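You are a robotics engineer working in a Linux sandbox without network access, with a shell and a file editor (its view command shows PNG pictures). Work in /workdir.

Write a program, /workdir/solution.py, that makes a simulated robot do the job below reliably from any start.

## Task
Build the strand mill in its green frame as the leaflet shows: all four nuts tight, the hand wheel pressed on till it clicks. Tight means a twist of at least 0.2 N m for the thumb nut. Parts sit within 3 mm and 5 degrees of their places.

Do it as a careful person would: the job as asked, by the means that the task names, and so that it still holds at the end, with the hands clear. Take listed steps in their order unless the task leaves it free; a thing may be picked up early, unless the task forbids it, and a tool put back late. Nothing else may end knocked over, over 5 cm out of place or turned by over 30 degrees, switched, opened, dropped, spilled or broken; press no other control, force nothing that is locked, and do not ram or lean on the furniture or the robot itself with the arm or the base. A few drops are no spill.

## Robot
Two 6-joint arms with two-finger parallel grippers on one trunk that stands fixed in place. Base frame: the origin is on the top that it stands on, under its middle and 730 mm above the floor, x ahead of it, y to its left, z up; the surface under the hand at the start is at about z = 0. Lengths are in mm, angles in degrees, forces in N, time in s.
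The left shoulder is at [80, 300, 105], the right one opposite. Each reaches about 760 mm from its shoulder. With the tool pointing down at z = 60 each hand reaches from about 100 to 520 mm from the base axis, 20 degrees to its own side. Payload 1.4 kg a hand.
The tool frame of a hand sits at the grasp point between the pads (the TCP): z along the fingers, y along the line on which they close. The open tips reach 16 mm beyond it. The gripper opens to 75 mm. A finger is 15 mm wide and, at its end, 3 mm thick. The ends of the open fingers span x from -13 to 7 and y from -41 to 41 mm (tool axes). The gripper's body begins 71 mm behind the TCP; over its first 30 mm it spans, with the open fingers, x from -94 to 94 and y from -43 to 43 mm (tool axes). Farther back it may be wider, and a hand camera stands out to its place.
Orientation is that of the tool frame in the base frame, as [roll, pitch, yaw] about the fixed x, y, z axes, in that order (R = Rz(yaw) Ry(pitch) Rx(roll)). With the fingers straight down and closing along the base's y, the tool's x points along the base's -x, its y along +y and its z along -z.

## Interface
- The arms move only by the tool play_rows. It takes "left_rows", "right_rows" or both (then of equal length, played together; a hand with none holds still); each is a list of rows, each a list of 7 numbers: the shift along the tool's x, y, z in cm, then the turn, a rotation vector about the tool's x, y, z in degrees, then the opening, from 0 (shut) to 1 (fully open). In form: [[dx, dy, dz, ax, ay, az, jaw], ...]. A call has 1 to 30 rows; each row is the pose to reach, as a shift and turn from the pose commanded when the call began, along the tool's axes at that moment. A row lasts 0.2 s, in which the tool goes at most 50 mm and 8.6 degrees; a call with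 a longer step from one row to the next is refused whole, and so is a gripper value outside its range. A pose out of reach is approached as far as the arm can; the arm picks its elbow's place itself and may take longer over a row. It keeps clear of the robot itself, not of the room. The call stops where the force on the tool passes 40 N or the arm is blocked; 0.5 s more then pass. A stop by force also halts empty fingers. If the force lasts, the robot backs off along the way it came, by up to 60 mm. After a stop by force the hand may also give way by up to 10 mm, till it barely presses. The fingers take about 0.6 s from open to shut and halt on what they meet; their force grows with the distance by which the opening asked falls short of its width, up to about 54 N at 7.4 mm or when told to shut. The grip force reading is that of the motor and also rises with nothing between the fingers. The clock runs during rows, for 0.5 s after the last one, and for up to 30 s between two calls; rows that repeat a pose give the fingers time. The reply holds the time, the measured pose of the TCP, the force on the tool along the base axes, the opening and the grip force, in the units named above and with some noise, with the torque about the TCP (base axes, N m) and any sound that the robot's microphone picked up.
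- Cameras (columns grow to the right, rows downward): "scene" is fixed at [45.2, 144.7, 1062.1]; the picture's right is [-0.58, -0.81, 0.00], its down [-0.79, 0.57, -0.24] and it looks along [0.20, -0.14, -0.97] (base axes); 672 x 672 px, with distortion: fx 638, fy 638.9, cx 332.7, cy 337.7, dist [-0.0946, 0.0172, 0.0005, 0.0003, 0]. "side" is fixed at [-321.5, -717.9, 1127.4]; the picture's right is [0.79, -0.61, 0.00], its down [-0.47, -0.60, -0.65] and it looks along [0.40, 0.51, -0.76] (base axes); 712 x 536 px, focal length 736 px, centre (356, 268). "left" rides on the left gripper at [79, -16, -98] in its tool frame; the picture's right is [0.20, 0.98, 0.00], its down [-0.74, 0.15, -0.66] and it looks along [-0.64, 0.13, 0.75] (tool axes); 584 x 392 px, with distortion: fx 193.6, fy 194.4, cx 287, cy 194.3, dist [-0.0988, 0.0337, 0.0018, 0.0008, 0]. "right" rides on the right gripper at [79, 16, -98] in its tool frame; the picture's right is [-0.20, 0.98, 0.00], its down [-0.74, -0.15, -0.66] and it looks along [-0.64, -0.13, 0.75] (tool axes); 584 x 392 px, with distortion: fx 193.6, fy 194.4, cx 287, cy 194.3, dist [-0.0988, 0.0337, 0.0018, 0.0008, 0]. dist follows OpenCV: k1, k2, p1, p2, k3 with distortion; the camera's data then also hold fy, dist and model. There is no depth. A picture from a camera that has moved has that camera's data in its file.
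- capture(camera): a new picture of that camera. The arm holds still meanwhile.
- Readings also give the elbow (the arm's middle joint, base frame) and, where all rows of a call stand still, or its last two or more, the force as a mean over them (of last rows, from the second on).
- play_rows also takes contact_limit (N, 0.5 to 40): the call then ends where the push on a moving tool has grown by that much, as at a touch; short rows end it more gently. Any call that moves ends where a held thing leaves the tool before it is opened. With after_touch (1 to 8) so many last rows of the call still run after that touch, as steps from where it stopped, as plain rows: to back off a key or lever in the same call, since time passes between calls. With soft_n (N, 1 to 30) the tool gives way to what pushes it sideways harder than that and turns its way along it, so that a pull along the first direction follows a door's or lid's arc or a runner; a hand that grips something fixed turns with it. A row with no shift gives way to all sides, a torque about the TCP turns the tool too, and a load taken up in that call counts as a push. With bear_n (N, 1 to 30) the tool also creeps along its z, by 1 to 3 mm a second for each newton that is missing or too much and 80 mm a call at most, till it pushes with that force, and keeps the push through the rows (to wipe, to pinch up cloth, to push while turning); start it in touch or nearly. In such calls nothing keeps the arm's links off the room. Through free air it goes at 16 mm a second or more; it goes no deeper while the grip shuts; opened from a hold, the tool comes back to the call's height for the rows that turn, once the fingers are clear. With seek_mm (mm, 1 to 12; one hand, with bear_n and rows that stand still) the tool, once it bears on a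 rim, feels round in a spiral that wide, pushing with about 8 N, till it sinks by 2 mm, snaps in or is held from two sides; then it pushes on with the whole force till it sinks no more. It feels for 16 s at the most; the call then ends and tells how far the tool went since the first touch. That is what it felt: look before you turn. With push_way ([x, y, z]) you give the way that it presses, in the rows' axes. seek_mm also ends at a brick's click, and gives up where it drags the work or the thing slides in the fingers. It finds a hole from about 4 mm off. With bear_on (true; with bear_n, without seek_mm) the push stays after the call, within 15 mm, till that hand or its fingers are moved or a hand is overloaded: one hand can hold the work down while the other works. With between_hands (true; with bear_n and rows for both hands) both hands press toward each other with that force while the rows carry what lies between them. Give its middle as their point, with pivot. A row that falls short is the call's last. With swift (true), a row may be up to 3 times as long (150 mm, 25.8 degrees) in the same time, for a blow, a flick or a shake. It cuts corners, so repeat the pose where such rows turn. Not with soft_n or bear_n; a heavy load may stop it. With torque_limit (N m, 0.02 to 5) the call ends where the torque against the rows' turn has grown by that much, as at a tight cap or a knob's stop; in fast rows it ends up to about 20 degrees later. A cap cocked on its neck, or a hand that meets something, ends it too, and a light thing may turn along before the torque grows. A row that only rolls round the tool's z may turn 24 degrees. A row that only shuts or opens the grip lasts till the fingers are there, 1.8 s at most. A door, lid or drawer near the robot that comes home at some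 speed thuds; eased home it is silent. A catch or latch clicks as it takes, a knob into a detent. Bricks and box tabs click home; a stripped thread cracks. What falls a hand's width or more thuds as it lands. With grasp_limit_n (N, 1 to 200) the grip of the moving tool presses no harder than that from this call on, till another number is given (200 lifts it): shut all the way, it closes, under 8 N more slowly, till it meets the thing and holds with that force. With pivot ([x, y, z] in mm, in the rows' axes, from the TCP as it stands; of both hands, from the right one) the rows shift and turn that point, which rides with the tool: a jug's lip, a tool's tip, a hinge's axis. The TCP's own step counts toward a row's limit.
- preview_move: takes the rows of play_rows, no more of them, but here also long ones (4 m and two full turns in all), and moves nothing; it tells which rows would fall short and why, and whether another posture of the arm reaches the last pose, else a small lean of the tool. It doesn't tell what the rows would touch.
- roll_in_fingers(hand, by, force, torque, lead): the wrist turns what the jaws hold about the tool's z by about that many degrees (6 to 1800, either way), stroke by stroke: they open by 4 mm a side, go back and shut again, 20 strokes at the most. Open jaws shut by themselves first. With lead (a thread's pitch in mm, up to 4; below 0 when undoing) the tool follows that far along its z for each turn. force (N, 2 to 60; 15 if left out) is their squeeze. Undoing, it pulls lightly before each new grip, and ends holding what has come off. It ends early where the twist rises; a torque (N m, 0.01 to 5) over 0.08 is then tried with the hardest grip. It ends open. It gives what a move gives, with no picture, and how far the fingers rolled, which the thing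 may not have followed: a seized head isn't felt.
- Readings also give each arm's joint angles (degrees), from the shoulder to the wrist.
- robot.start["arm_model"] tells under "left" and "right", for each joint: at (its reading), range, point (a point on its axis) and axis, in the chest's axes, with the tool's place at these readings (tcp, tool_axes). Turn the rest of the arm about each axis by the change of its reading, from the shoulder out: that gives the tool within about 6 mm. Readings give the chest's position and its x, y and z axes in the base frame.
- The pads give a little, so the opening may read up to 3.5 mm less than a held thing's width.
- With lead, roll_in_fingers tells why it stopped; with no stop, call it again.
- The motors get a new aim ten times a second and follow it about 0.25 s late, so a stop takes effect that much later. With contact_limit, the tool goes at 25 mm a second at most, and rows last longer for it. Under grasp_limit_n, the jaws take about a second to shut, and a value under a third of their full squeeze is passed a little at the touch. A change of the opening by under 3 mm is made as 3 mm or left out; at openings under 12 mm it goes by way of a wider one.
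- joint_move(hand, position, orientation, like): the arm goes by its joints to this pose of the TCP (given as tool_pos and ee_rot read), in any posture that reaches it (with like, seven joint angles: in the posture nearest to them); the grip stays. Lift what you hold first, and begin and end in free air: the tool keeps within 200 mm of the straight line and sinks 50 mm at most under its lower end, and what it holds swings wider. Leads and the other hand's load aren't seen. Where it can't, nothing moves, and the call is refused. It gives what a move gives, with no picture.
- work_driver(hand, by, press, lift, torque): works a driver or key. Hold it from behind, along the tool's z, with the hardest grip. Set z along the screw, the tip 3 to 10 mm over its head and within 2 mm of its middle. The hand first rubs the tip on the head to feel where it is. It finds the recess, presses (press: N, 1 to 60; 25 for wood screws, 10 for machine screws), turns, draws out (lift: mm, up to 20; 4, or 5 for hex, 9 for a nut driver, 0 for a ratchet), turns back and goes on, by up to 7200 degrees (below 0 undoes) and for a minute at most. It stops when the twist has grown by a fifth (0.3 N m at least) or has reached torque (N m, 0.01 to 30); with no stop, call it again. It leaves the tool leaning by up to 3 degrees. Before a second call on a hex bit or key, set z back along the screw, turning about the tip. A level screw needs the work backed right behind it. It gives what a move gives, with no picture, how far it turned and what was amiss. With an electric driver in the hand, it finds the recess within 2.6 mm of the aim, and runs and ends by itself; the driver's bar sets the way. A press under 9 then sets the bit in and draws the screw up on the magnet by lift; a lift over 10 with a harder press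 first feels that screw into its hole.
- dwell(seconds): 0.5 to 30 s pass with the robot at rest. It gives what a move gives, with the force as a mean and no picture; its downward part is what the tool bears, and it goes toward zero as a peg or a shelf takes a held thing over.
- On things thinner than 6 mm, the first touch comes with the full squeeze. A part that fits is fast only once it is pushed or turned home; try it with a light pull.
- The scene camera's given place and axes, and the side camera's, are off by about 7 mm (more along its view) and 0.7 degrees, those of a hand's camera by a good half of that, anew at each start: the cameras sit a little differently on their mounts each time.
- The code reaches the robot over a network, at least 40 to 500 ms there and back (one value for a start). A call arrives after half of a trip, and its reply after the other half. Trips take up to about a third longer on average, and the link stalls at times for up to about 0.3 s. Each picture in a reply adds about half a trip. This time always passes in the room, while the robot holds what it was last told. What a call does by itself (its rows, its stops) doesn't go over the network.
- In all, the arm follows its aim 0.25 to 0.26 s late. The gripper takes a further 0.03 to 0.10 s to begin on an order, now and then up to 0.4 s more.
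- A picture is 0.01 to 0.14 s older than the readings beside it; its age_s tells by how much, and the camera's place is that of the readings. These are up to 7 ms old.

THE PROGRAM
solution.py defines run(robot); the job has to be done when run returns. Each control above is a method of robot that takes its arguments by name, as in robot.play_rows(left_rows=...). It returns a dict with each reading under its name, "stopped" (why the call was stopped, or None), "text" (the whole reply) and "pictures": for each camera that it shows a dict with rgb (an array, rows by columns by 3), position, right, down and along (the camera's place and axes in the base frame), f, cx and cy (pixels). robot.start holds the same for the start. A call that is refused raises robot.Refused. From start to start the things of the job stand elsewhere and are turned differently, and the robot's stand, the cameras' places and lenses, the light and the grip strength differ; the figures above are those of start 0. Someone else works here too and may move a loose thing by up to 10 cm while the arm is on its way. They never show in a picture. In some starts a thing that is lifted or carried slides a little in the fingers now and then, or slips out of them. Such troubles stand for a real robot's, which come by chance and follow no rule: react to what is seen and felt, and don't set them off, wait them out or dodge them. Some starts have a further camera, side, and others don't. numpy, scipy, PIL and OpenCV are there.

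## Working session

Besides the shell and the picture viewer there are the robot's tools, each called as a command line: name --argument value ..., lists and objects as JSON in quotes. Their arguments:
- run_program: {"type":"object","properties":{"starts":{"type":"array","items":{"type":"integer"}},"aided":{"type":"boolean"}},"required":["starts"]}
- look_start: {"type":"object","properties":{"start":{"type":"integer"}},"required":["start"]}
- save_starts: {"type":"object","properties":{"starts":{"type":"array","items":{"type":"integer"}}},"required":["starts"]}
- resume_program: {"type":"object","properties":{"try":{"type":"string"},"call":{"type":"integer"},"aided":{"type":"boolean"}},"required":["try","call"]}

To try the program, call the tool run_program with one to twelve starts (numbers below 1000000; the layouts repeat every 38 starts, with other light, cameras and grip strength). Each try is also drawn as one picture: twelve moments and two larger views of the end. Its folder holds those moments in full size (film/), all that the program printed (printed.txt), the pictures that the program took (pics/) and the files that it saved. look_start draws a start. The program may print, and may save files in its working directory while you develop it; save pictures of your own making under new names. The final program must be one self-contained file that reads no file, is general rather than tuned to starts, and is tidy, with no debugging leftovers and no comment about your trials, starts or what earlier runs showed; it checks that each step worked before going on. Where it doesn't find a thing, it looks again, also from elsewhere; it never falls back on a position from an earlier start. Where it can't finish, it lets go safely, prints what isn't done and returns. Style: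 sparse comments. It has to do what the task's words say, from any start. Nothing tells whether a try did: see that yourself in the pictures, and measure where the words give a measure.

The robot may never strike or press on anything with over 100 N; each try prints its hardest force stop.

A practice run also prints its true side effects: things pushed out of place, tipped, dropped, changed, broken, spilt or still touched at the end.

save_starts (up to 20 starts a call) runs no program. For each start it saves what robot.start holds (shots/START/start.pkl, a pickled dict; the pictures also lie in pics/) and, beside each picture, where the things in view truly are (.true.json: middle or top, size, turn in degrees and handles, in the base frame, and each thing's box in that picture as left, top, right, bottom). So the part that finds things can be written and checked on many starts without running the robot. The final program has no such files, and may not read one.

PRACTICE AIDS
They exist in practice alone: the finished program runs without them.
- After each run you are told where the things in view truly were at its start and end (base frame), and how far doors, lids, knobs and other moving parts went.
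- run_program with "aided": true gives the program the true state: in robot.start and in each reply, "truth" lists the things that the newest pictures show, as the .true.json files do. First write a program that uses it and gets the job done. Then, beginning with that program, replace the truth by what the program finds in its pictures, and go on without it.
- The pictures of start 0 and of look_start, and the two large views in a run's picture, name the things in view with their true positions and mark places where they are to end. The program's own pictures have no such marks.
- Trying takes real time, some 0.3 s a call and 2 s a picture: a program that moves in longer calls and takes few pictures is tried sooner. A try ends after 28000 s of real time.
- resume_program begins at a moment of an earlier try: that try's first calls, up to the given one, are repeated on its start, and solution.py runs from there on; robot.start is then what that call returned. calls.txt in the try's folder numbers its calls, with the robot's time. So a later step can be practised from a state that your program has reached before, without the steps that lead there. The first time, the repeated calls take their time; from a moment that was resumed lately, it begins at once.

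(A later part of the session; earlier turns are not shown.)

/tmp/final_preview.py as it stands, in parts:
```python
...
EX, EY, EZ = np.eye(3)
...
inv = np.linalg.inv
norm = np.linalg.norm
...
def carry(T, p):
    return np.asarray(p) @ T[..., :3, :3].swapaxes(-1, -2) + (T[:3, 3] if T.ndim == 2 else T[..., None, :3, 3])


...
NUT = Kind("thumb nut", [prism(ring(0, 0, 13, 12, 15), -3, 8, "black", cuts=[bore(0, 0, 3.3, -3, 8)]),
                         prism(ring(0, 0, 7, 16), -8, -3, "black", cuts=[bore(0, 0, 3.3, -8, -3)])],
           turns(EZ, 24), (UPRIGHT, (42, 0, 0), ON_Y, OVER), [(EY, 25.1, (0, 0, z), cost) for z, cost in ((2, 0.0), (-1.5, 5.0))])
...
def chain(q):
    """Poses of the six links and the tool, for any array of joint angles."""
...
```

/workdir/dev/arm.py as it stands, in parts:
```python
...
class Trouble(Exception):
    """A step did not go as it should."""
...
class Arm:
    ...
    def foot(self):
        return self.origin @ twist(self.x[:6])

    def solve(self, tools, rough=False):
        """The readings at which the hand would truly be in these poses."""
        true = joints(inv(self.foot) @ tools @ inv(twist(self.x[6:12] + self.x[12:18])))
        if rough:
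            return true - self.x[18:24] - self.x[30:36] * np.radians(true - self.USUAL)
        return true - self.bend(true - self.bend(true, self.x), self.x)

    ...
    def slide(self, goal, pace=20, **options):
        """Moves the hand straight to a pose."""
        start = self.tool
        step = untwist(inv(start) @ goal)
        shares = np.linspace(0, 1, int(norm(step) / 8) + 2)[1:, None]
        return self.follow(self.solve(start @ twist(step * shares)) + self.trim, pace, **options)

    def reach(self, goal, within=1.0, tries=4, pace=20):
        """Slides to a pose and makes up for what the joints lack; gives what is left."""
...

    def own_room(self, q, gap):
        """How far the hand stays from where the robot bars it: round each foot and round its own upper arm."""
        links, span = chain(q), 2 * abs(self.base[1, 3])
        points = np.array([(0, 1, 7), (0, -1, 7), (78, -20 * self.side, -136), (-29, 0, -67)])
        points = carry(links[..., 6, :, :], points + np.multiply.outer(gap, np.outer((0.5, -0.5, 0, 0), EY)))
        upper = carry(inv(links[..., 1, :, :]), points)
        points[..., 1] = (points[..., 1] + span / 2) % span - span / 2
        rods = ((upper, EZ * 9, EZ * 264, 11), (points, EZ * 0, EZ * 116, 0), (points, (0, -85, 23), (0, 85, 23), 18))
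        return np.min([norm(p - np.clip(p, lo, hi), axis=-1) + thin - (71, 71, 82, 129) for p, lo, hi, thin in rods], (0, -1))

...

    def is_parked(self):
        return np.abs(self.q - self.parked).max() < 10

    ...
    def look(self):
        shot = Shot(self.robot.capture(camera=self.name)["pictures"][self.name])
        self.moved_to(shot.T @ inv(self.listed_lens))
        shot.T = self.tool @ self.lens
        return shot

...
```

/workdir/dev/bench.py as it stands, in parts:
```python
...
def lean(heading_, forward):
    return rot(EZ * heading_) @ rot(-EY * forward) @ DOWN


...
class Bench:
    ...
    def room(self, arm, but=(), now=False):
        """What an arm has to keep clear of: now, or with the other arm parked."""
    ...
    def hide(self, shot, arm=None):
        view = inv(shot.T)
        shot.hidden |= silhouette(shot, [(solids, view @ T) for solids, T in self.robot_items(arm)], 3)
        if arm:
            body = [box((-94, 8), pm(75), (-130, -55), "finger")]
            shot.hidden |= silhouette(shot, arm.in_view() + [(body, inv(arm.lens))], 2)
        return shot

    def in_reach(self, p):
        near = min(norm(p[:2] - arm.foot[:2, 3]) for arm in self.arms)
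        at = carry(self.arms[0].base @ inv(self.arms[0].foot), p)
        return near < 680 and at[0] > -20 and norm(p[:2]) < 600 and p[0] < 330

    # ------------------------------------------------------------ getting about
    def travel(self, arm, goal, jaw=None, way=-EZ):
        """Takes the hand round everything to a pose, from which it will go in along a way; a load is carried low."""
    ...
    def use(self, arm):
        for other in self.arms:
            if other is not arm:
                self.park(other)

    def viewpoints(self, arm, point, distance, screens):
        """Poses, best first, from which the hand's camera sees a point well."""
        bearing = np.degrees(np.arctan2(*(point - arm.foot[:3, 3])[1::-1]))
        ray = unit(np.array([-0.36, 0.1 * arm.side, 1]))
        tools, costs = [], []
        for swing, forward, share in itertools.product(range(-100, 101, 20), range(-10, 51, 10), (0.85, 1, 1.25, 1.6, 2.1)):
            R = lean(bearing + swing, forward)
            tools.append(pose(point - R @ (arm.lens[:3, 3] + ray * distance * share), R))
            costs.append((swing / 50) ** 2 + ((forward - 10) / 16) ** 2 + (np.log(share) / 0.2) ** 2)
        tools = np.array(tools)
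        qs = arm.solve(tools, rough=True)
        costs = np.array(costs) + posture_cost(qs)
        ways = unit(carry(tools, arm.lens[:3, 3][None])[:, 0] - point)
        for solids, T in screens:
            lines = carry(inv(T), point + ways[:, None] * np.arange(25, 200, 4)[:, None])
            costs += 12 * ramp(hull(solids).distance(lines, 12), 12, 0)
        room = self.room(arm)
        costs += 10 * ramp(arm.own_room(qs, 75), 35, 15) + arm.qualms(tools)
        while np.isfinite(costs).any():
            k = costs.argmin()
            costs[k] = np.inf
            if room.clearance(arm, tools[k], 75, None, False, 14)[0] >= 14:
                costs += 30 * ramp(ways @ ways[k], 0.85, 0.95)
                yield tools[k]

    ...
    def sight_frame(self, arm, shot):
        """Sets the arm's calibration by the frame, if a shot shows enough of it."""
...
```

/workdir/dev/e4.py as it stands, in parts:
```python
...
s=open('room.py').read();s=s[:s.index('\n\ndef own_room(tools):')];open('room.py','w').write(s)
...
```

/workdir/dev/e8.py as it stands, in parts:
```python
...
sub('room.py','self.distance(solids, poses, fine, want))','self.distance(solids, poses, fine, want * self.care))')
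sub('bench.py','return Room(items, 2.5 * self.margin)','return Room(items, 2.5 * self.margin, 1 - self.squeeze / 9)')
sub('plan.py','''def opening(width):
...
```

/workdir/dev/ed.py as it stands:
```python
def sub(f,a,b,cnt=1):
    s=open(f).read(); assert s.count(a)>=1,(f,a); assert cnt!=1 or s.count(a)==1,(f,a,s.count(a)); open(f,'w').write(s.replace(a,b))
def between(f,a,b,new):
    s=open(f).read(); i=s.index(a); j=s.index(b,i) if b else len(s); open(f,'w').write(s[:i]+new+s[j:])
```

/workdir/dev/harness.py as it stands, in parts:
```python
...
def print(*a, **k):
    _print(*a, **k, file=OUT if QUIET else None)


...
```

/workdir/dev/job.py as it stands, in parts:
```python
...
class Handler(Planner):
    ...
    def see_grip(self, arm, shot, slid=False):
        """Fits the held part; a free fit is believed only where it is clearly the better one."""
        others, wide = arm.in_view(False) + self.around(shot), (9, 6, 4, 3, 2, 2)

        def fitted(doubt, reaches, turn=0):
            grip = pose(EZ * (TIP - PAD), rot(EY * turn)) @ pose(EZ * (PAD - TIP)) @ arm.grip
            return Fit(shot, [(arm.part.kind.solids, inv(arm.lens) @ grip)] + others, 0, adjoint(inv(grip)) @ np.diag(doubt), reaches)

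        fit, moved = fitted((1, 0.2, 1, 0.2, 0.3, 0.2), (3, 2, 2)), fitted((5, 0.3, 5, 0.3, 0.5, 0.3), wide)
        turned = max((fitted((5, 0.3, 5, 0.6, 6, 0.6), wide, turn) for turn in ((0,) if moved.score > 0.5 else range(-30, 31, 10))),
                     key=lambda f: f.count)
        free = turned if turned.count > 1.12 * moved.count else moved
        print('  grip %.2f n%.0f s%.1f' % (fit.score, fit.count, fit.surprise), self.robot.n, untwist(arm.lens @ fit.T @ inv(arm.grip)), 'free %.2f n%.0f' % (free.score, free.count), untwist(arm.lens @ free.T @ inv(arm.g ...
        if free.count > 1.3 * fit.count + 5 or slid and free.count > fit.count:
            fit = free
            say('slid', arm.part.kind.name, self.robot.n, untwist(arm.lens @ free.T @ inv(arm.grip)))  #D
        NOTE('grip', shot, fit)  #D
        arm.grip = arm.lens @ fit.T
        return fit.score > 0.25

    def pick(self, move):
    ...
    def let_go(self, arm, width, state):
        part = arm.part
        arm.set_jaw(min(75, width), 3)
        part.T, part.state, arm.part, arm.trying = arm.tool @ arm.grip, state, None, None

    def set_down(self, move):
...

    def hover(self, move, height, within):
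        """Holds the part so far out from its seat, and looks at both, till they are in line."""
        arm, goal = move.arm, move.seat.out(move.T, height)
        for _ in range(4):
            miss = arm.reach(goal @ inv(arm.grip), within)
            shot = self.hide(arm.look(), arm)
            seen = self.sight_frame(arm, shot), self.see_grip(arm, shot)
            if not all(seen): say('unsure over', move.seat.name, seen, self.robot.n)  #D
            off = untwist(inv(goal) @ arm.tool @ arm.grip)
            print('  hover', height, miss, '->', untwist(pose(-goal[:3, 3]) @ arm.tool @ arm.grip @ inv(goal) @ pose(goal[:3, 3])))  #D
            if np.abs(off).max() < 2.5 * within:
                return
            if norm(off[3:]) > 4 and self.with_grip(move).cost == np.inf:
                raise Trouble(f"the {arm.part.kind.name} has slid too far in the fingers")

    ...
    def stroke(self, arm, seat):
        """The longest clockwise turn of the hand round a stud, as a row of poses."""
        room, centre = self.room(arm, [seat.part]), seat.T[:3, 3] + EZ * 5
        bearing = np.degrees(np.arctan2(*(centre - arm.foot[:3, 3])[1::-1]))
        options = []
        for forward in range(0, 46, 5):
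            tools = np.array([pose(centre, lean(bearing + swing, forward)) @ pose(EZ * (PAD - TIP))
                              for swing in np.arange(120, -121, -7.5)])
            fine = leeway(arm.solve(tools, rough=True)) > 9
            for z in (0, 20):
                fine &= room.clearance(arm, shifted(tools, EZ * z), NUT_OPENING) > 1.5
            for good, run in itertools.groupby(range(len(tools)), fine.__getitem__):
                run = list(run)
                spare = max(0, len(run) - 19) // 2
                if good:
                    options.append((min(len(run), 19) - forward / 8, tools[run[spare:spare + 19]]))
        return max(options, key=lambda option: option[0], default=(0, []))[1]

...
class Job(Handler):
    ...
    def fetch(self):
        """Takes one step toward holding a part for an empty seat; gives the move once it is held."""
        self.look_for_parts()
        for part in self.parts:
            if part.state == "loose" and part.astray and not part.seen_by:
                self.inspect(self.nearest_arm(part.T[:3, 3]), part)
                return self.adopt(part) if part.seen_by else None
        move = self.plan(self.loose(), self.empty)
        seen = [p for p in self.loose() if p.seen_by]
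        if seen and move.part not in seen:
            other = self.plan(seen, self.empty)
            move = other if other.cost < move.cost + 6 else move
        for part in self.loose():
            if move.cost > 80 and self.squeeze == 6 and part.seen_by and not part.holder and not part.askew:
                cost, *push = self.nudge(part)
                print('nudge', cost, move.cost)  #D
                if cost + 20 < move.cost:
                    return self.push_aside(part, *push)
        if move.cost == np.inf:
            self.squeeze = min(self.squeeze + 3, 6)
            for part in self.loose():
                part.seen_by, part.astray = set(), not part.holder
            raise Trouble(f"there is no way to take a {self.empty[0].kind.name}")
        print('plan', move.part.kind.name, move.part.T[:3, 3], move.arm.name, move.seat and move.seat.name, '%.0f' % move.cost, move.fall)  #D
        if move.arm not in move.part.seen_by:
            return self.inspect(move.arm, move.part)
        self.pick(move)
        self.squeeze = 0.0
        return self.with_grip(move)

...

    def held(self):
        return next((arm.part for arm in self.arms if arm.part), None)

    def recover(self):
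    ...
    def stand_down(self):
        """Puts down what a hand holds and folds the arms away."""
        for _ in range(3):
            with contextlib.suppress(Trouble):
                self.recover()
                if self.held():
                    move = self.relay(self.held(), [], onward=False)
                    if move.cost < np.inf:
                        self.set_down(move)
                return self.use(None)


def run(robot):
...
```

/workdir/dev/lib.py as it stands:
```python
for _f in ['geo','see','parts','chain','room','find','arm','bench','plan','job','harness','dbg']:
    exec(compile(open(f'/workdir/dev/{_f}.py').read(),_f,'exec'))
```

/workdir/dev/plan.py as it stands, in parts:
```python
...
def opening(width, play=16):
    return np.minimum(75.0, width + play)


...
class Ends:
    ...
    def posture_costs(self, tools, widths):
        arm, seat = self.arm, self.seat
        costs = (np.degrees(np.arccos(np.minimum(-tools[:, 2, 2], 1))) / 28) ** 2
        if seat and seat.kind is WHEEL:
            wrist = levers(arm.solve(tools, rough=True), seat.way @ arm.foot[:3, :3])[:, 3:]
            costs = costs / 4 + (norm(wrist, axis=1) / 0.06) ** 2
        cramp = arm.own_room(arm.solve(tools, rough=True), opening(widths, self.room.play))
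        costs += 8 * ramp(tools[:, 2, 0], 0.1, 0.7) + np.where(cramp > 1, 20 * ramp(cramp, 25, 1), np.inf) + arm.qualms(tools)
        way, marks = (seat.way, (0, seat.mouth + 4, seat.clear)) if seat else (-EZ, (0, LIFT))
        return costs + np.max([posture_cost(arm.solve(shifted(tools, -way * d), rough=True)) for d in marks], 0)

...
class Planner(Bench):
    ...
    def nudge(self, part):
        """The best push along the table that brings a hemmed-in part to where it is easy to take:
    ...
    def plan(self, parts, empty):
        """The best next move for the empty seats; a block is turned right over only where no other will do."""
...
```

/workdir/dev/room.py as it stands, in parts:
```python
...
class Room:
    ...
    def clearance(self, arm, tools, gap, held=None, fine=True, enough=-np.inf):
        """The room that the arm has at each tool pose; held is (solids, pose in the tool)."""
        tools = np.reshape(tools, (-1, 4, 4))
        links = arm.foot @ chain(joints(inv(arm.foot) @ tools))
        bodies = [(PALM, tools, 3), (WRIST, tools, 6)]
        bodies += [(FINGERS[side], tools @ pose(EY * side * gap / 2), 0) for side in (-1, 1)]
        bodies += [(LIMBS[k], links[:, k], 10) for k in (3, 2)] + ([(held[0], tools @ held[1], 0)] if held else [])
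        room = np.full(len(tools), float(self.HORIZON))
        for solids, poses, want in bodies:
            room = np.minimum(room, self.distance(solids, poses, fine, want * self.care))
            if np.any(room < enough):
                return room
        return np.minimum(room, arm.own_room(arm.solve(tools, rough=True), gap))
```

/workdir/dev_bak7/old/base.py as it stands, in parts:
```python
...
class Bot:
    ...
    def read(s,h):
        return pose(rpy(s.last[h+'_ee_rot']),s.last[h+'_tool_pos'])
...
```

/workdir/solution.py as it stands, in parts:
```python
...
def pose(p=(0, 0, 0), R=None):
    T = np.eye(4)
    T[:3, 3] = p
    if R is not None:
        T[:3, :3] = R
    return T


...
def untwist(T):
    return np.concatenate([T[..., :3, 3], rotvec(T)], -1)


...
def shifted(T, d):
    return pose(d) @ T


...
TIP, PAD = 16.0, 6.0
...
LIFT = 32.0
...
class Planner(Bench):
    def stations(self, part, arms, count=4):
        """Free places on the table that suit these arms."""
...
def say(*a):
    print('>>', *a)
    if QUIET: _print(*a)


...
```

```bash
cd /workdir/dev && cat chain.py parts.py && cat n2.py && cat p1.py
```

```text
# ---------------------------------------------------------------- the arm's geometry, from the foot of its first axis

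LINKS = ((0, 0, 0), (20, 0, 105), (0, 0, 264), (245.05, 0, 59.9), (0, 0, -74), (0, 0, 0))
AXES = (2, 1, 1, 1, 0, 2)
FLANGE = pose((-44, 0, -166.3), DOWN)
LOWEST = np.array([-140, -55, -62, -178, -88, -118])
HIGHEST = np.array([140, 118, 85, -2, 88, 118])
STIFFNESS = np.array([2.5, 3.5, 3.5, 0.22, 0.165, 0.165])  # N m a degree
MASSES = ((1, (0, 0, 132), 1.4), (2, (122, 0, 30), 1.0), (3, (0, 0, -37), 0.45), (4, (0, 0, -20), 0.4),
          (5, (0, 0, -66), 0.7))


def chain(q):
    """Poses of the six links and the tool, for any array of joint angles."""
    q = np.radians(q)
    T, out = np.eye(4), []
    for j, (link, axis) in enumerate(zip(LINKS, AXES)):
        step = np.tile(pose(link), q.shape[:-1] + (1, 1))
        a, b = (axis + 1) % 3, (axis + 2) % 3
        step[..., a, a] = step[..., b, b] = np.cos(q[..., j])
        step[..., b, a] = np.sin(q[..., j])
        step[..., a, b] = -step[..., b, a]
        T = T @ step
        out.append(T)
    return np.stack(out + [T @ FLANGE], -3)


def joints(T):
    """Joint angles for any array of tool poses; beyond reach the elbow's angle is out of its range."""
    wrist = T @ inv(FLANGE)
    x, y, z = (wrist[..., k, 3] for k in range(3))
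    swing = np.arctan2(y, x)
    c, s = np.cos(swing)[..., None], np.sin(swing)[..., None]
    ahead, side = c * wrist[..., 0, :3] + s * wrist[..., 1, :3], c * wrist[..., 1, :3] - s * wrist[..., 0, :3]
    pitch = np.arctan2(ahead[..., 2], wrist[..., 2, 2])
    pitch = np.where(pitch > 2, pitch - 2 * np.pi, pitch)
    r = np.hypot(x, y) - LINKS[4][2] * np.sin(pitch) - LINKS[1][0]
    h = z - LINKS[4][2] * np.cos(pitch) - LINKS[1][2]
    upper, fore = LINKS[2][2], norm(LINKS[3])
    bend = np.arccos(np.clip((r * r + h * h - upper ** 2 - fore ** 2) / (2 * upper * fore), -1, 1))
    shoulder = np.arctan2(r, h) - np.arctan2(fore * np.sin(bend), upper + fore * np.cos(bend))
    elbow = bend - np.arctan2(LINKS[3][0], LINKS[3][2])
    return np.degrees(np.stack([swing, shoulder, elbow, pitch - shoulder - elbow, -np.arcsin(np.clip(side[..., 2], -1, 1)),
                                np.arctan2(side[..., 0], side[..., 1])], -1))


def leeway(q):
    return np.minimum(q - LOWEST, HIGHEST - q).min(-1)


def levers(q, way):
    """Torque on each joint, in N m, for each newton that the hand pushes along a way (in the foot's axes)."""
    links = chain(q)
    axes = np.stack([links[..., j, :3, axis] for j, axis in enumerate(AXES)], -2)
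    return np.cross(axes, links[..., 6:, :3, 3] - links[..., :6, :3, 3]) @ way / 1000


def gravity(q, load):
    """Torque of the arm's weight and its load on each joint, in N m."""
    links = chain(q)
    torque = np.zeros(np.shape(q))
    for link, at, mass in MASSES + ((6, (0, 0, 0), load),):
        centre = links[..., link, :3, :] @ (*at, 1)
        for j in range(min(link + 1, 6)):
            moment = np.cross(centre - links[..., j, :3, 3], -0.00981 * mass * EZ)
            torque[..., j] += (moment * links[..., j, :3, AXES[j]]).sum(-1)
    return torque


def finger_shape(side):
    levels = [[(6.3, 0, 16.6), (-6.4, 0, 16.6), (5.3, 3.4, 16.6), (-5.4, 3.4, 16.6)]]
    for z, front, back, ridge, thick in ((-3, 8.2, -27, 0.8, 9.5), (-25, 4.2, -46.5, 3.9, 15.7),
                                         (-52, 4.7, -75, 2.6, 28.4), (-66, 4.7, -90, 2.6, 32)):
        y = 0.063 * (15 - z)
        levels.append([(front, y, z), (back, y, z), (ridge, thick, z), (back + 3, y + 3, z)])
    return [Solid(np.array(a + b) * (1, side, 1), "finger") for a, b in zip(levels, levels[1:])]


FINGERS = {side: finger_shape(side) for side in (-1, 1)}
PALM = [box((-94, 5), pm(45), (-101, -65), "finger")]
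WRIST = [prism(ring(-44, 0, 31, 8), -135, -101, "finger"), box((-15, 80), pm(14), (-134, -114), "finger"),
         box((70, 100), pm(30), (-124, -88), "finger")]
SIGHT_LINE = [Solid([(x, y, z) for x, w, z in ((75, 16, -92), (20, 3, -10), (19, 3, -12)) for y in pm(w)], "finger")]
LIMBS = ([prism(ring(5, 0, 50, 8), 0, 140, "finger")],
         [box(pm(34), pm(42), (-30, 298), "finger")],
         [box((-35, 90), pm(45), (-35, 95), "finger"), box((90, 280), pm(36), (25, 95), "finger")],
         [box((-35, 92), pm(36), (-108, 0), "finger")],
         [box(pm(34), pm(34), (-40, 34), "finger")])
FOOT = [box(pm(38), pm(102), (0, 12), "finger"), box(pm(40), pm(42), (0, 70), "finger")]
MAST = [prism(ring(0, 0, 50, 12), 0, 65, "finger"), prism(ring(0, 0, 36, 8), 65, 120, "finger"),
        Solid([(x + dx, y, z) for x, y in ring(0, 0, 28, 8) for dx, z in ((5, 100), (-160, 560))], "finger")]


def hand_scene(T, gap):
    return [(FINGERS[side], T @ pose(EY * side * gap / 2)) for side in (-1, 1)] + [(PALM, T)]

# ---------------------------------------------------------------- the kit, in the mill's axes:
# x from the guide's pocket toward the towers, y along the rollers (the wheel is at -y), z up

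TOWER_Y, STUD_X, SLOT_Z, POST_Z, STUD_Z, POCKET_X = 45.0, 26.0, 45.3, 128.3, 147.2, -58.0
SHAFT_END = -78.5
TIP, PAD = 16.0, 6.0


def frame_shape():
    solids = [box((-74.8, 49.8), pm(79.8), (0.6, 11.2), "green", bevel=1.5),
              box((-68, -48), pm(27), (11.2, 31.9), "green", bevel=1.5, cuts=[box((-61.6, -54.4), pm(20.6), (16, 31.9))])]
    for s in (-1, 1):
        ys = s * 39, s * 51
        solids.append(box(pm(37), ys, (11.2, SLOT_Z), "green", bevel=1.5))
        for t in (-1, 1):
            solids += [box((t * 10.3, t * 37), ys, (SLOT_Z, POST_Z), "green", bevel=1.5),
                       prism(ring(t * STUD_X, s * TOWER_Y, 2.9, 16), POST_Z, STUD_Z, "steel"),
                       prism(ring(t * 50.5 - 12.5, s * 68, 6.7, 6), 11.2, 15.9, "steel")]
    return solids


def block_shape(height, paint, grooves):
    cuts = [box((s * 9.9, s * 14.4), pm(6.42), pm(height / 2)) for s in (-1, 1)]
    cuts += [prism([(x, s * (height / 2 + z)) for x, z in ring(0, 0, 5.5, 20) if z < 1e-6], *pm(9.35), axis=1)
             for s in grooves]
    return [box(pm(14.4), pm(9.35), pm(height / 2), paint, bevel=0.4, cuts=cuts)]


def roller_shape(paint, end):
    return [prism(ring(0, 0, 15, 32), -34, 34, paint, axis=1, bevel=0.5),
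            prism(ring(0, 0, 5), end, 56.5, "steel", axis=1, bevel=0.8)]


def bore(x, y, r, lo, hi, axis=2):
    return prism(ring(x, y, r, 16), lo, hi, axis=axis)


FRAME = frame_shape()
CRADLE = [box(pm(55), pm(60), (0, 6), "wood")] + [
    box(pm(52), (s * 42, s * 50), (6, 26), "wood", cuts=[box((x - 6, x + 6), (s * 42, s * 50), (20, 26)) for x in pm(32)])
    for s in (-1, 1)]
RACK = [box(pm(29), pm(52), (0, 4.6), "wood")] + [box((s * 12, s * 18), pm(50), (4.6, 14), "wood") for s in (-1, 1)]
STAND = [box(pm(16), pm(36), (0, 19.8), "wood", bevel=1)]


def turns(axis, count):
    return np.array([pose(R=rot(axis * 360 * k / count)) for k in range(count)])


def product(a, b):
    return (a[:, None] @ b).reshape(-1, 4, 4)


class Kind:
    """A sort of part: its shape, the turns that leave it the same, how it can lie and how it can be pinched."""

    def __init__(self, name, solids, same, rests, pinches, mass=0.0):
        self.name, self.solids, self.same, self.mass = name, solids, same, mass
        self.paint = solids[0].paint
        self.corners = np.vstack([s.points for s in solids])
        self.size = norm(self.corners, axis=1).max()
        self.rests = [pose(EZ * -(self.corners @ rot(v).T)[:, 2].min(), rot(v)) for v in rests]
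        grasps, widths, costs = [], [], []
        for axis, width, spot, cost in pinches:
            along = EY if axis[2] else EZ
            start = np.column_stack([np.cross(axis, along), axis, along])
            for angle in np.arange(0, 360, 7.5):
                R = rot(axis * angle) @ start
                grasps.append(pose(np.array(spot) - (TIP - PAD) * R[:, 2], R))
                widths.append(width)
                costs.append(cost)
        self.grasps, self.widths, self.costs = np.array(grasps), np.array(widths), np.array(costs)

    def yaws(self, rest, step):
        """The headings that make a difference to a part that lies so."""
        up = rest[2, :3]
        return range(0, 360 // (self.same[:, :3, :3] @ up @ up > 0.999).sum(), step)

    def turnover(self, A, B):
        """The angle between the ways up of two poses of the part."""
        return np.degrees(np.arccos(np.clip(((A @ self.same)[:, 2, :3] @ B[2, :3]).max(), -1, 1)))

    def apart(self, A, B):
        """Distance and angle between two poses of the part."""
        return norm(A[:3, 3] - B[:3, 3]), norm(rotvec(inv(A) @ B @ self.same), axis=1).min()


def block_pinches(height, ends):
    return [(EY, 18.8, (0, 0, s * (height / 2 - depth)), 0.0) for s in ends for depth in (4, 7)] + [
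        (EY, 18.8, (0, 0, 0), 0.5), (EX, 29, (0, 0, 0), 6.0), (EZ, height, (0, 0, 0), 6.0)]


HALF_X, HALF_Y, HALF_Z = (turns(axis, 2) for axis in np.eye(3))
UPRIGHT, OVER, ON_X, ON_Y = (0, 0, 0), (0, 180, 0), (0, 90, 0), (90, 0, 0)
BRASS = Kind("brass block", block_shape(26, "brass", (1,)), HALF_Z, (UPRIGHT, OVER, ON_X, ON_Y),
             block_pinches(26, (1, -1)), 0.09)
SPACER = Kind("spacer block", block_shape(31, "black", (1, -1)), product(HALF_Z, HALF_Y), (UPRIGHT, ON_X, ON_Y),
              block_pinches(31, (1,)))
STEEL = Kind("steel roller", roller_shape("steel", SHAFT_END), turns(EY, 36), (UPRIGHT,),
             [(s * EX, 30, (0, y, 0), abs(y) / 10) for s in (1, -1) for y in (0, -10, 10)], 0.4)
RED = Kind("red roller", roller_shape("red", -56.5), product(turns(EY, 36), HALF_Z), (UPRIGHT,),
           [(EX, 30, (0, y, 0), abs(y) / 10) for y in (0, -10, 10)], 0.12)
BAR = Kind("clamp bar", [box(pm(38), pm(9), pm(4), "steel", bevel=0.5, cuts=[bore(x, 0, 3.9, -4, 4) for x in pm(STUD_X)])],
           product(HALF_Z, HALF_Y), (UPRIGHT, ON_Y),
           [(EY, 18, (0, 0, 3), 0.0), (EY, 18, (7, 0, 3), 4.0), (EY, 18, (0, 0, 5.5), 4.0), (EZ, 8, (0, 4, 0), 6.0)], 0.08)
NUT = Kind("thumb nut", [prism(ring(0, 0, 13, 12, 15), -3, 8, "black", cuts=[bore(0, 0, 3.3, -3, 8)]),
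                         prism(ring(0, 0, 7, 16), -8, -3, "black", cuts=[bore(0, 0, 3.3, -8, -3)])],
           turns(EZ, 24), (UPRIGHT, (42, 0, 0), ON_Y, OVER), [(EY, 25.1, (0, 0, z), cost) for z, cost in ((2, 0.0), (-1.5, 5.0))])
WHEEL = Kind("hand wheel", [prism(ring(0, 0, 27, 40), -7.5, 7.5, "brown", bevel=1.7),
                            prism(ring(0, 0, 11), -24.5, -7.5, "brown", bevel=1.9, cuts=[bore(0, 0, 5, -24.5, -7.5)])],
             turns(EZ, 36), (UPRIGHT, (46, 0, 0), ON_Y, OVER), [(EY, 54, (0, 0, 0), 0.0), (EY, 22, (0, 0, -18), 12.0)])
GUIDE = Kind("strand guide", [box(pm(3), pm(20), pm(41), "blue", bevel=0.5,
                                  cuts=[bore(y, 30, 2.25, -3, 3, axis=0) for y in (-12, 0, 12)])],
             HALF_Z, (ON_X, ON_Y), [(EY, 40, (x, 0, z), x) for x in (0, 4.5, 6.5) for z in (32, 20)]
             + [(EX, 6, (0, 0, 30), 1.0), (EX, 6, (0, 10, 20), 6.0)])
exec(open('/workdir/dev/lib.py').read())
R=Run(38,1003);job=R.job(831)
part=[p for p in job.parts if p.kind is NUT and p.state=='loose'][0]
def own4(self,q,gap):
    links, span = chain(q), 2 * abs(self.base[1, 3])
    points = np.array([(0, 1, 7), (0, -1, 7), (78, -20 * self.side, -136), (-29, 0, -67)])
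    points = carry(links[..., 6, :, :], points + np.multiply.outer(gap, np.outer((0.5, -0.5, 0, 0), EY)))
    upper = carry(inv(links[..., 1, :, :]), points)
    points[..., 1] = (points[..., 1] + span / 2) % span - span / 2
    rods = ((upper, EZ * 9, EZ * 264, 11), (points, EZ * 0, EZ * 116, 0), (points, (0, -85, 23), (0, 85, 23), 18))
    return np.array([norm(p - np.clip(p, lo, hi), axis=-1) + thin - (71, 71, 82, 129) for p, lo, hi, thin in rods])
for arm in job.arms:
    print(arm.name)
    room=job.room(arm,[part])
    T=np.array([pose(part.T[:3,3]+EZ*2,rot(EZ*a)@rot(EY*b)@rot(EX*c)@DOWN)@pose(-EZ*10) for a in range(0,360,10) for b in range(-50,51,5) for c in (-20,-10,0,10,20)])
    q=arm.solve(T,rough=True);own=arm.own_room(q,32.);lee=leeway(q)
    T,q,own,lee=[x[(lee>3)&(own>-25)] for x in (T,q,own,lee)]
    links=arm.foot@chain(joints(inv(arm.foot)@T))
    cl=np.array([room.distance(s,P,True) for s,P in [(PALM,T),(WRIST,T),(FINGERS[1],T@pose(EY*16)),(FINGERS[-1],T@pose(-EY*16))]+[(LIMBS[j],links[:,j]) for j in (3,2)]]).T
    tot=np.minimum(own,cl.min(1))
    for k in np.argsort(-tot)[:4]:
        print('   own %.1f lee %.0f'%(own[k],lee[k]),q[k].round(),cl[k].round(),own4(arm,q[k],32.).round().tolist())
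    tot=np.minimum(own,cl[:,:4].min(1))
    for k in np.argsort(-tot)[:2]:
        print(' b own %.1f lee %.0f'%(own[k],lee[k]),q[k].round(),cl[k].round(),own4(arm,q[k],32.).round().tolist())
exec(open('/workdir/dev/lib.py').read())
import f2,io,contextlib
class FakeRobot:
    def preview_move(s,**k):return {'text':''}
KN={'brass':BRASS,'spacer':SPACER,'steel':STEEL,'red':RED,'clamp':BAR,'nut':NUT,'wheel':WHEEL,'guide':GUIDE}
def truthM(th):
    g=[t for t in th if 'guide' in t['name']][0]
    return flat(*g['centre'][:2],0,g['yaw']+90)@flat(0,320)
def true_parts(th,Mt):
    out=[]
    for x in th:
        k=[v for n,v in KN.items() if n in x['name']]
        if not k:continue
        k=k[0];c=carry(inv(Mt),np.array(x['centre']));yaw=x['yaw']+90-heading(Mt)
        if k in(STEEL,RED):T=pose((c[0],335,25))
        elif k is WHEEL:T=flat(c[0],c[1],25)
        else:T=flat(*c,yaw)@pose(R=rot(OVER if x['tilt']>120 else UPRIGHT))
        out.append(Part(k,T))
    return out
def fake(n):
    r=FakeRobot();r.start=pickle.load(open(f'../shots/{n}/start.pkl','rb'))
    with contextlib.redirect_stdout(io.StringIO()):b=Job(r)
    th=f2.truth(n);Mt=truthM(th);b.margin=0
    for a in b.arms:a.origin=inv(Mt)@a.base;a.q=a.parked
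    b.parts=true_parts(th,Mt);b.leaflet=f2.R[n][2] if n!=6 else flat(160,0)
    b.holders={HOLDERS[0]:flat(-50,335),HOLDERS[1]:flat(0,-320),HOLDERS[2]:flat(30,-185)}
    return b
if __name__=='__main__':
  for n in map(int,sys.argv[1:]) if sys.argv[1:] else f2.R:
    b=fake(n);o=[];t=time.time()
    for step in b.steps:
        for _ in range(10):
            empty=[s for s in step if not s.part]
            if not empty:break
            parts=[p for p in b.parts if p.state=='loose' and p.kind is step[0].kind]
            if not parts:o.append('none');break
            m=b.plan(parts,empty)
            if m.cost==np.inf:o.append(step[0].kind.name[:3]+':----');break
            o.append('%s%s:%s%.0f'%('' if m.seat else '>',m.part.kind.name[:3],m.arm.name[0].upper(),m.cost)+('/%d'%m.fall if m.fall else ''))
            m.part.T=m.rest
            if m.seat:m.seat.part=m.part;m.part.state='placed'
    print(n,*o,'%.0fs'%(time.time()-t),flush=True)
```

```bash
cd /workdir/dev && cat > e1.py <<'EOF'
from ed import *
sub('bench.py','''        near = min(norm(p[:2] - arm.foot[:2, 3]) for arm in self.arms)
        at = carry(self.arms[0].base @ inv(self.arms[0].foot), p)
        return near < 680 and at[0] > -20 and norm(p[:2]) < 600 and p[0] < 330
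''','''        near = min(norm(p[:2] - arm.foot[:2, 3]) for arm in self.arms)
        return near < 680 and norm(p[:2]) < 640 and -410 < p[0] < 330 and abs(p[1]) < 610
''')
sub('arm.py','''    def own_room(self, q, gap):
        """How far the hand stays from where the robot bars it: round each foot and round its own upper arm."""
        links, span = chain(q), 2 * abs(self.base[1, 3])
''','''    def own_room(self, q, gap, care=1.0):
        """How far the hand stays from where the robot may bar it: round each foot and round its own upper arm."""
        links, span, dare = chain(q), 2 * abs(self.base[1, 3]), 20 * (1 - care)
''')
sub('arm.py','''        rods = ((upper, EZ * 9, EZ * 264, 11), (points, EZ * 0, EZ * 116, 0), (points, (0, -85, 23), (0, 85, 23), 18))
''','''        rods = ((upper, EZ * 9, EZ * 264, 11), (points, EZ * 0, EZ * 116, dare), (points, (0, -85, 23), (0, 85, 23), 18 + dare))
''')
sub('room.py','arm.own_room(arm.solve(tools, rough=True), gap))','arm.own_room(arm.solve(tools, rough=True), gap, self.care))')
sub('plan.py','opening(widths, self.room.play))','opening(widths, self.room.play), self.room.care)')
EOF
python3 e1.py && cat > n9.py <<'EOF'
exec(open('/workdir/dev/lib.py').read())
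R=Run(38,1003);job=R.job(831)
job.empty=[s for s in job.steps[6] if not s.part]
part=[p for p in job.parts if p.kind is NUT and p.state=='loose'][0]
print(part.T[:3,3],[a.snags for a in job.arms])
for sq in (0,3,6):
    job.squeeze=sq;t=time.time()
    m=job.plan([part],job.empty)
    print(sq,m.cost,time.time()-t)
    if m.cost<np.inf:
        T=part.T@m.grasp;print(m.arm.name,m.seat and m.seat.name,m.gap,T[:3,2],m.arm.solve(T),m.arm.own_room(m.arm.solve(T,rough=True),m.gap))
part.seen_by={job.arms[1]}
print(job.nudge(part)[:2])
EOF
python3 n9.py; grep -n "in_reach" *.py | grep -v "^n\|^e1" | head
```

```text
[-261.52 -335.05    8.  ] [[], []]
0 inf 9.29942512512207
3 56.10356662855159 5.504574775695801
right None 36.766666666666666 [ 0.49 -0.36 -0.79] [123.68  19.91  34.12 -17.38 -10.89  14.48] -0.5531326346331724
6 37.33248373511884 4.062210321426392
right None 32.43333333333334 [-0.  0. -1.] [116.04 -21.25  55.25 -33.53   0.78  40.53] -8.713372352373966
(np.float64(25.648124242767857), <__main__.Arm object at 0x7fa433c3c550>)
bench.py:72:    def in_reach(self, p):
bench.py:269:            return self.in_reach(p) and shot.T[2, 3] - p[2] > 0.42 * far and far < 2.4 * shot.focal[0]
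bench.py:362:        for spot in sorted(filter(self.in_reach, spots), key=lambda p: -self.odds_at(p)):
p7.py:16:        if 1<d<12 and b.in_reach(part.T[:3,3]) and carry(L.base@inv(L.foot),part.T[:3,3])[0]>20:break
```

```bash
cd /workdir/dev && cat > e2.py <<'EOF'
from ed import *
sub('arm.py','''    def is_parked(self):''','''    def bearing(self, point):
        x, y, _ = point - self.foot[:3, 3]
        return np.degrees(np.arctan2(y, x))

    def is_parked(self):''')
sub('bench.py','''        bearing = np.degrees(np.arctan2(*(point - arm.foot[:3, 3])[1::-1]))
        ray =''','''        ray =''')
sub('bench.py','R = lean(bearing + swing, forward)','R = lean(arm.bearing(point) + swing, forward)')
sub('job.py','''        bearing = np.degrees(np.arctan2(*(centre - arm.foot[:3, 3])[1::-1]))
        options = []
''','''        bearing, options = arm.bearing(centre), []
''')
sub('job.py','''    def hover(self, move, height, within):''','''    def lay_down(self, arm):
        """Opens the hand just over a free place, however the part lies in it."""
        part, spots = arm.part, self.stations(arm.part, [arm])
        if not spots:
            raise Trouble(f"there is no place to put down the {part.kind.name}")
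        T = pose(spots[0], lean(arm.bearing(spots[0]), 0))
        low = min(carry(T @ arm.grip, part.kind.corners)[:, 2].min(), T[2, 3] - TIP)
        self.travel(arm, shifted(T, EZ * (LIFT - low)))
        arm.reach(shifted(T, EZ * (3 - low)), 2, pace=6)
        self.let_go(arm, opening(arm.width), "loose")
        part.astray, part.shifts = True, part.shifts + 1
        say('laid down', part.kind.name, self.robot.n)  #D
        arm.slide(shifted(arm.tool, EZ * 2 * LIFT))

    def hover(self, move, height, within):''')
sub('job.py','''        if move.cost == np.inf:
            raise Trouble("there is no way to put down what the hand holds")
        if move.seat:
            {NUT''','''        if move.cost == np.inf:
            self.lay_down(self.busy_arm())
        elif move.seat:
            {NUT''')
sub('job.py','''    def held(self):
        return next((arm.part for arm in self.arms if arm.part), None)
''','''    def busy_arm(self):
        return next((arm for arm in self.arms if arm.part), None)

    def held(self):
        return self.busy_arm() and self.busy_arm().part
''')
sub('job.py','''                    if move.cost < np.inf:
                        self.set_down(move)
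                return self.use(None)''','''                    if move.cost < np.inf:
                        self.set_down(move)
                    else:
                        self.lay_down(self.busy_arm())
                return self.use(None)''')
sub('job.py','''            miss = arm.reach(goal @ inv(arm.grip), within)
            shot = self.hide(arm.look(), arm)
            seen = self.sight_frame(arm, shot), self.see_grip(arm, shot)
            if not all(seen): say('unsure over', move.seat.name, seen, self.robot.n)  #D
            off = untwist(inv(goal) @ arm.tool @ arm.grip)
            print('  hover', height, miss, '->',''','''            arm.reach(goal @ inv(arm.grip), within)
            shot = self.hide(arm.look(), arm)
            self.sight_frame(arm, shot)
            self.see_grip(arm, shot)
            off = untwist(inv(goal) @ arm.tool @ arm.grip)
            print('  hover', height, '->',''')
sub('job.py','''        arm.grip = arm.lens @ fit.T
        return fit.score > 0.25
''','''        arm.grip = arm.lens @ fit.T
        if fit.score < 0.25: say('unsure grip', arm.part.kind.name, self.robot.n)  #D
''')
EOF
python3 e2.py && python3 build.py final && awk 'length>130{print FILENAME":"FNR": "length": "$0}' ../solution.py; cat build.py x1.py; grep -n "see_grip" *.py | grep -v "^e"
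```

```text
2248 lines
../solution.py:870: 141:         ways = [(rest, 1.0, 1.0 if k < usual else 0.6 if kind is BAR else 0.85) for k, rest in enumerate(kind.rests) if tumbled or k < usual]
../solution.py:874: 132:             fit = best_fit(shot, kind.solids, rest, [point], kind.yaws(rest, 15 if kind.size < 35 else 10), reach, 4, others, loose)
../solution.py:1363: 140:         return [(kind, T) for kind, T in homes if all(p.state == "held" or p.astray or norm(p.T[:3, 3] - T[:3, 3]) > 9 for p in self.parts)]
../solution.py:1367: 133:         return identify(shot, kinds, point, reach, [(FRAME, np.eye(4))] + self.things(but), astray, self.hunches() if astray else [])
../solution.py:1386: 138:             still = self.lost_at is not None and self.still is not None and self.overhead.shows(uv) and self.still[int(uv[1]), int(uv[0])]
../solution.py:1406: 132:                 points = busy_spots(shot, z, allowed) if kind.paint == "steel" else blobs(shot, kind.paint, z, least, most, allowed)
../solution.py:1407: 136:                 homes = [T[:3, 3] for other, T in self.hunches() if astray and other is kind and shot.shows(shot.project(T[:3, 3]), 15)]
../solution.py:1492: 133: SKEWS = twist(np.array([(0, 0, 0, a, b, c) for a, b in ((0, 0), (11, 0), (-11, 0), (0, 11), (0, -11)) for c in (0, 15, -15)], float))
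../solution.py:1680: 135:                 if extra + 6 > min(budget, best.cost) or rooms[first].distance(kind.solids, shifted(poses[:1], EZ * 10), False)[0] < 9:
../solution.py:1795: 136:                 again = settle_on(other, fit.kind.solids, fit.place, (4, 3, 2), self.around(other, [part]), ASKEW if fit.askew else 1.0)
../solution.py:1826: 134:             return Fit(shot, [(arm.part.kind.solids, inv(arm.lens) @ grip)] + others, 0, adjoint(inv(grip)) @ np.diag(doubt), reaches)
../solution.py:1829: 132:         turned = max((fitted((5, 0.3, 5, 0.6, 6, 0.6), wide, turn) for turn in ((0,) if moved.score > 0.5 else range(-30, 31, 10))),
../solution.py:1896: 132:         part.T, part.astray = move.rest, part.kind.turnover(move.rest, part.kind.rests[0]) > 5 or not np.allclose(move.T, move.rest)
"""build.py [final] [exp.py] [run start call]"""
import sys,re,pickle,glob,base64,zlib
MODS=['geo','see','parts','chain','room','find','arm','bench','plan','job']
a=sys.argv[1:]
src=''.join(open(f'/workdir/dev/{m}.py').read() for m in MODS)
if a[:1]==['final']:
    src='\n'.join(l for l in src.split('\n') if not l.rstrip().endswith('#D'))
else:
    src+=open('/workdir/dev/harness.py').read()
    if a and a[0].endswith('.py'): src+='\n'+open(a.pop(0)).read()
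    res=None
    if a:
        run,st,call=a
        ck=pickle.load(open(glob.glob(f'/workdir/runs/{int(run):03d}_start{st}*/log.pkl')[0],'rb'))[2][int(call)]
        print('resume at',ck[0]);res=(int(call),base64.b64encode(zlib.compress(ck[1])).decode())
    src+=f'\nRESUME = {res!r}\n'
compile(src,'s','exec');open('/workdir/solution.py','w').write(src);print(src.count('\n'),'lines')
def experiment(job):
    try:
        if not RESUME:
            job.survey()
            mark(job,'surveyed')
        job.build()
    except Trouble as t:
        say('GAVE UP',t)
    finally:
        say('done',sum(s.done for st in job.steps for s in st),'of 16')
    job.stand_down()
job.py:86:    def see_grip(self, arm, shot, slid=False):
job.py:130:        self.see_grip(arm, arm.look(), norm(skew) > 6)
job.py:158:        self.see_grip(arm, arm.look())
job.py:193:            self.see_grip(arm, shot)
```

```bash
cd /workdir/dev && python3 build.py x1.py
```

```text
2462 lines
```

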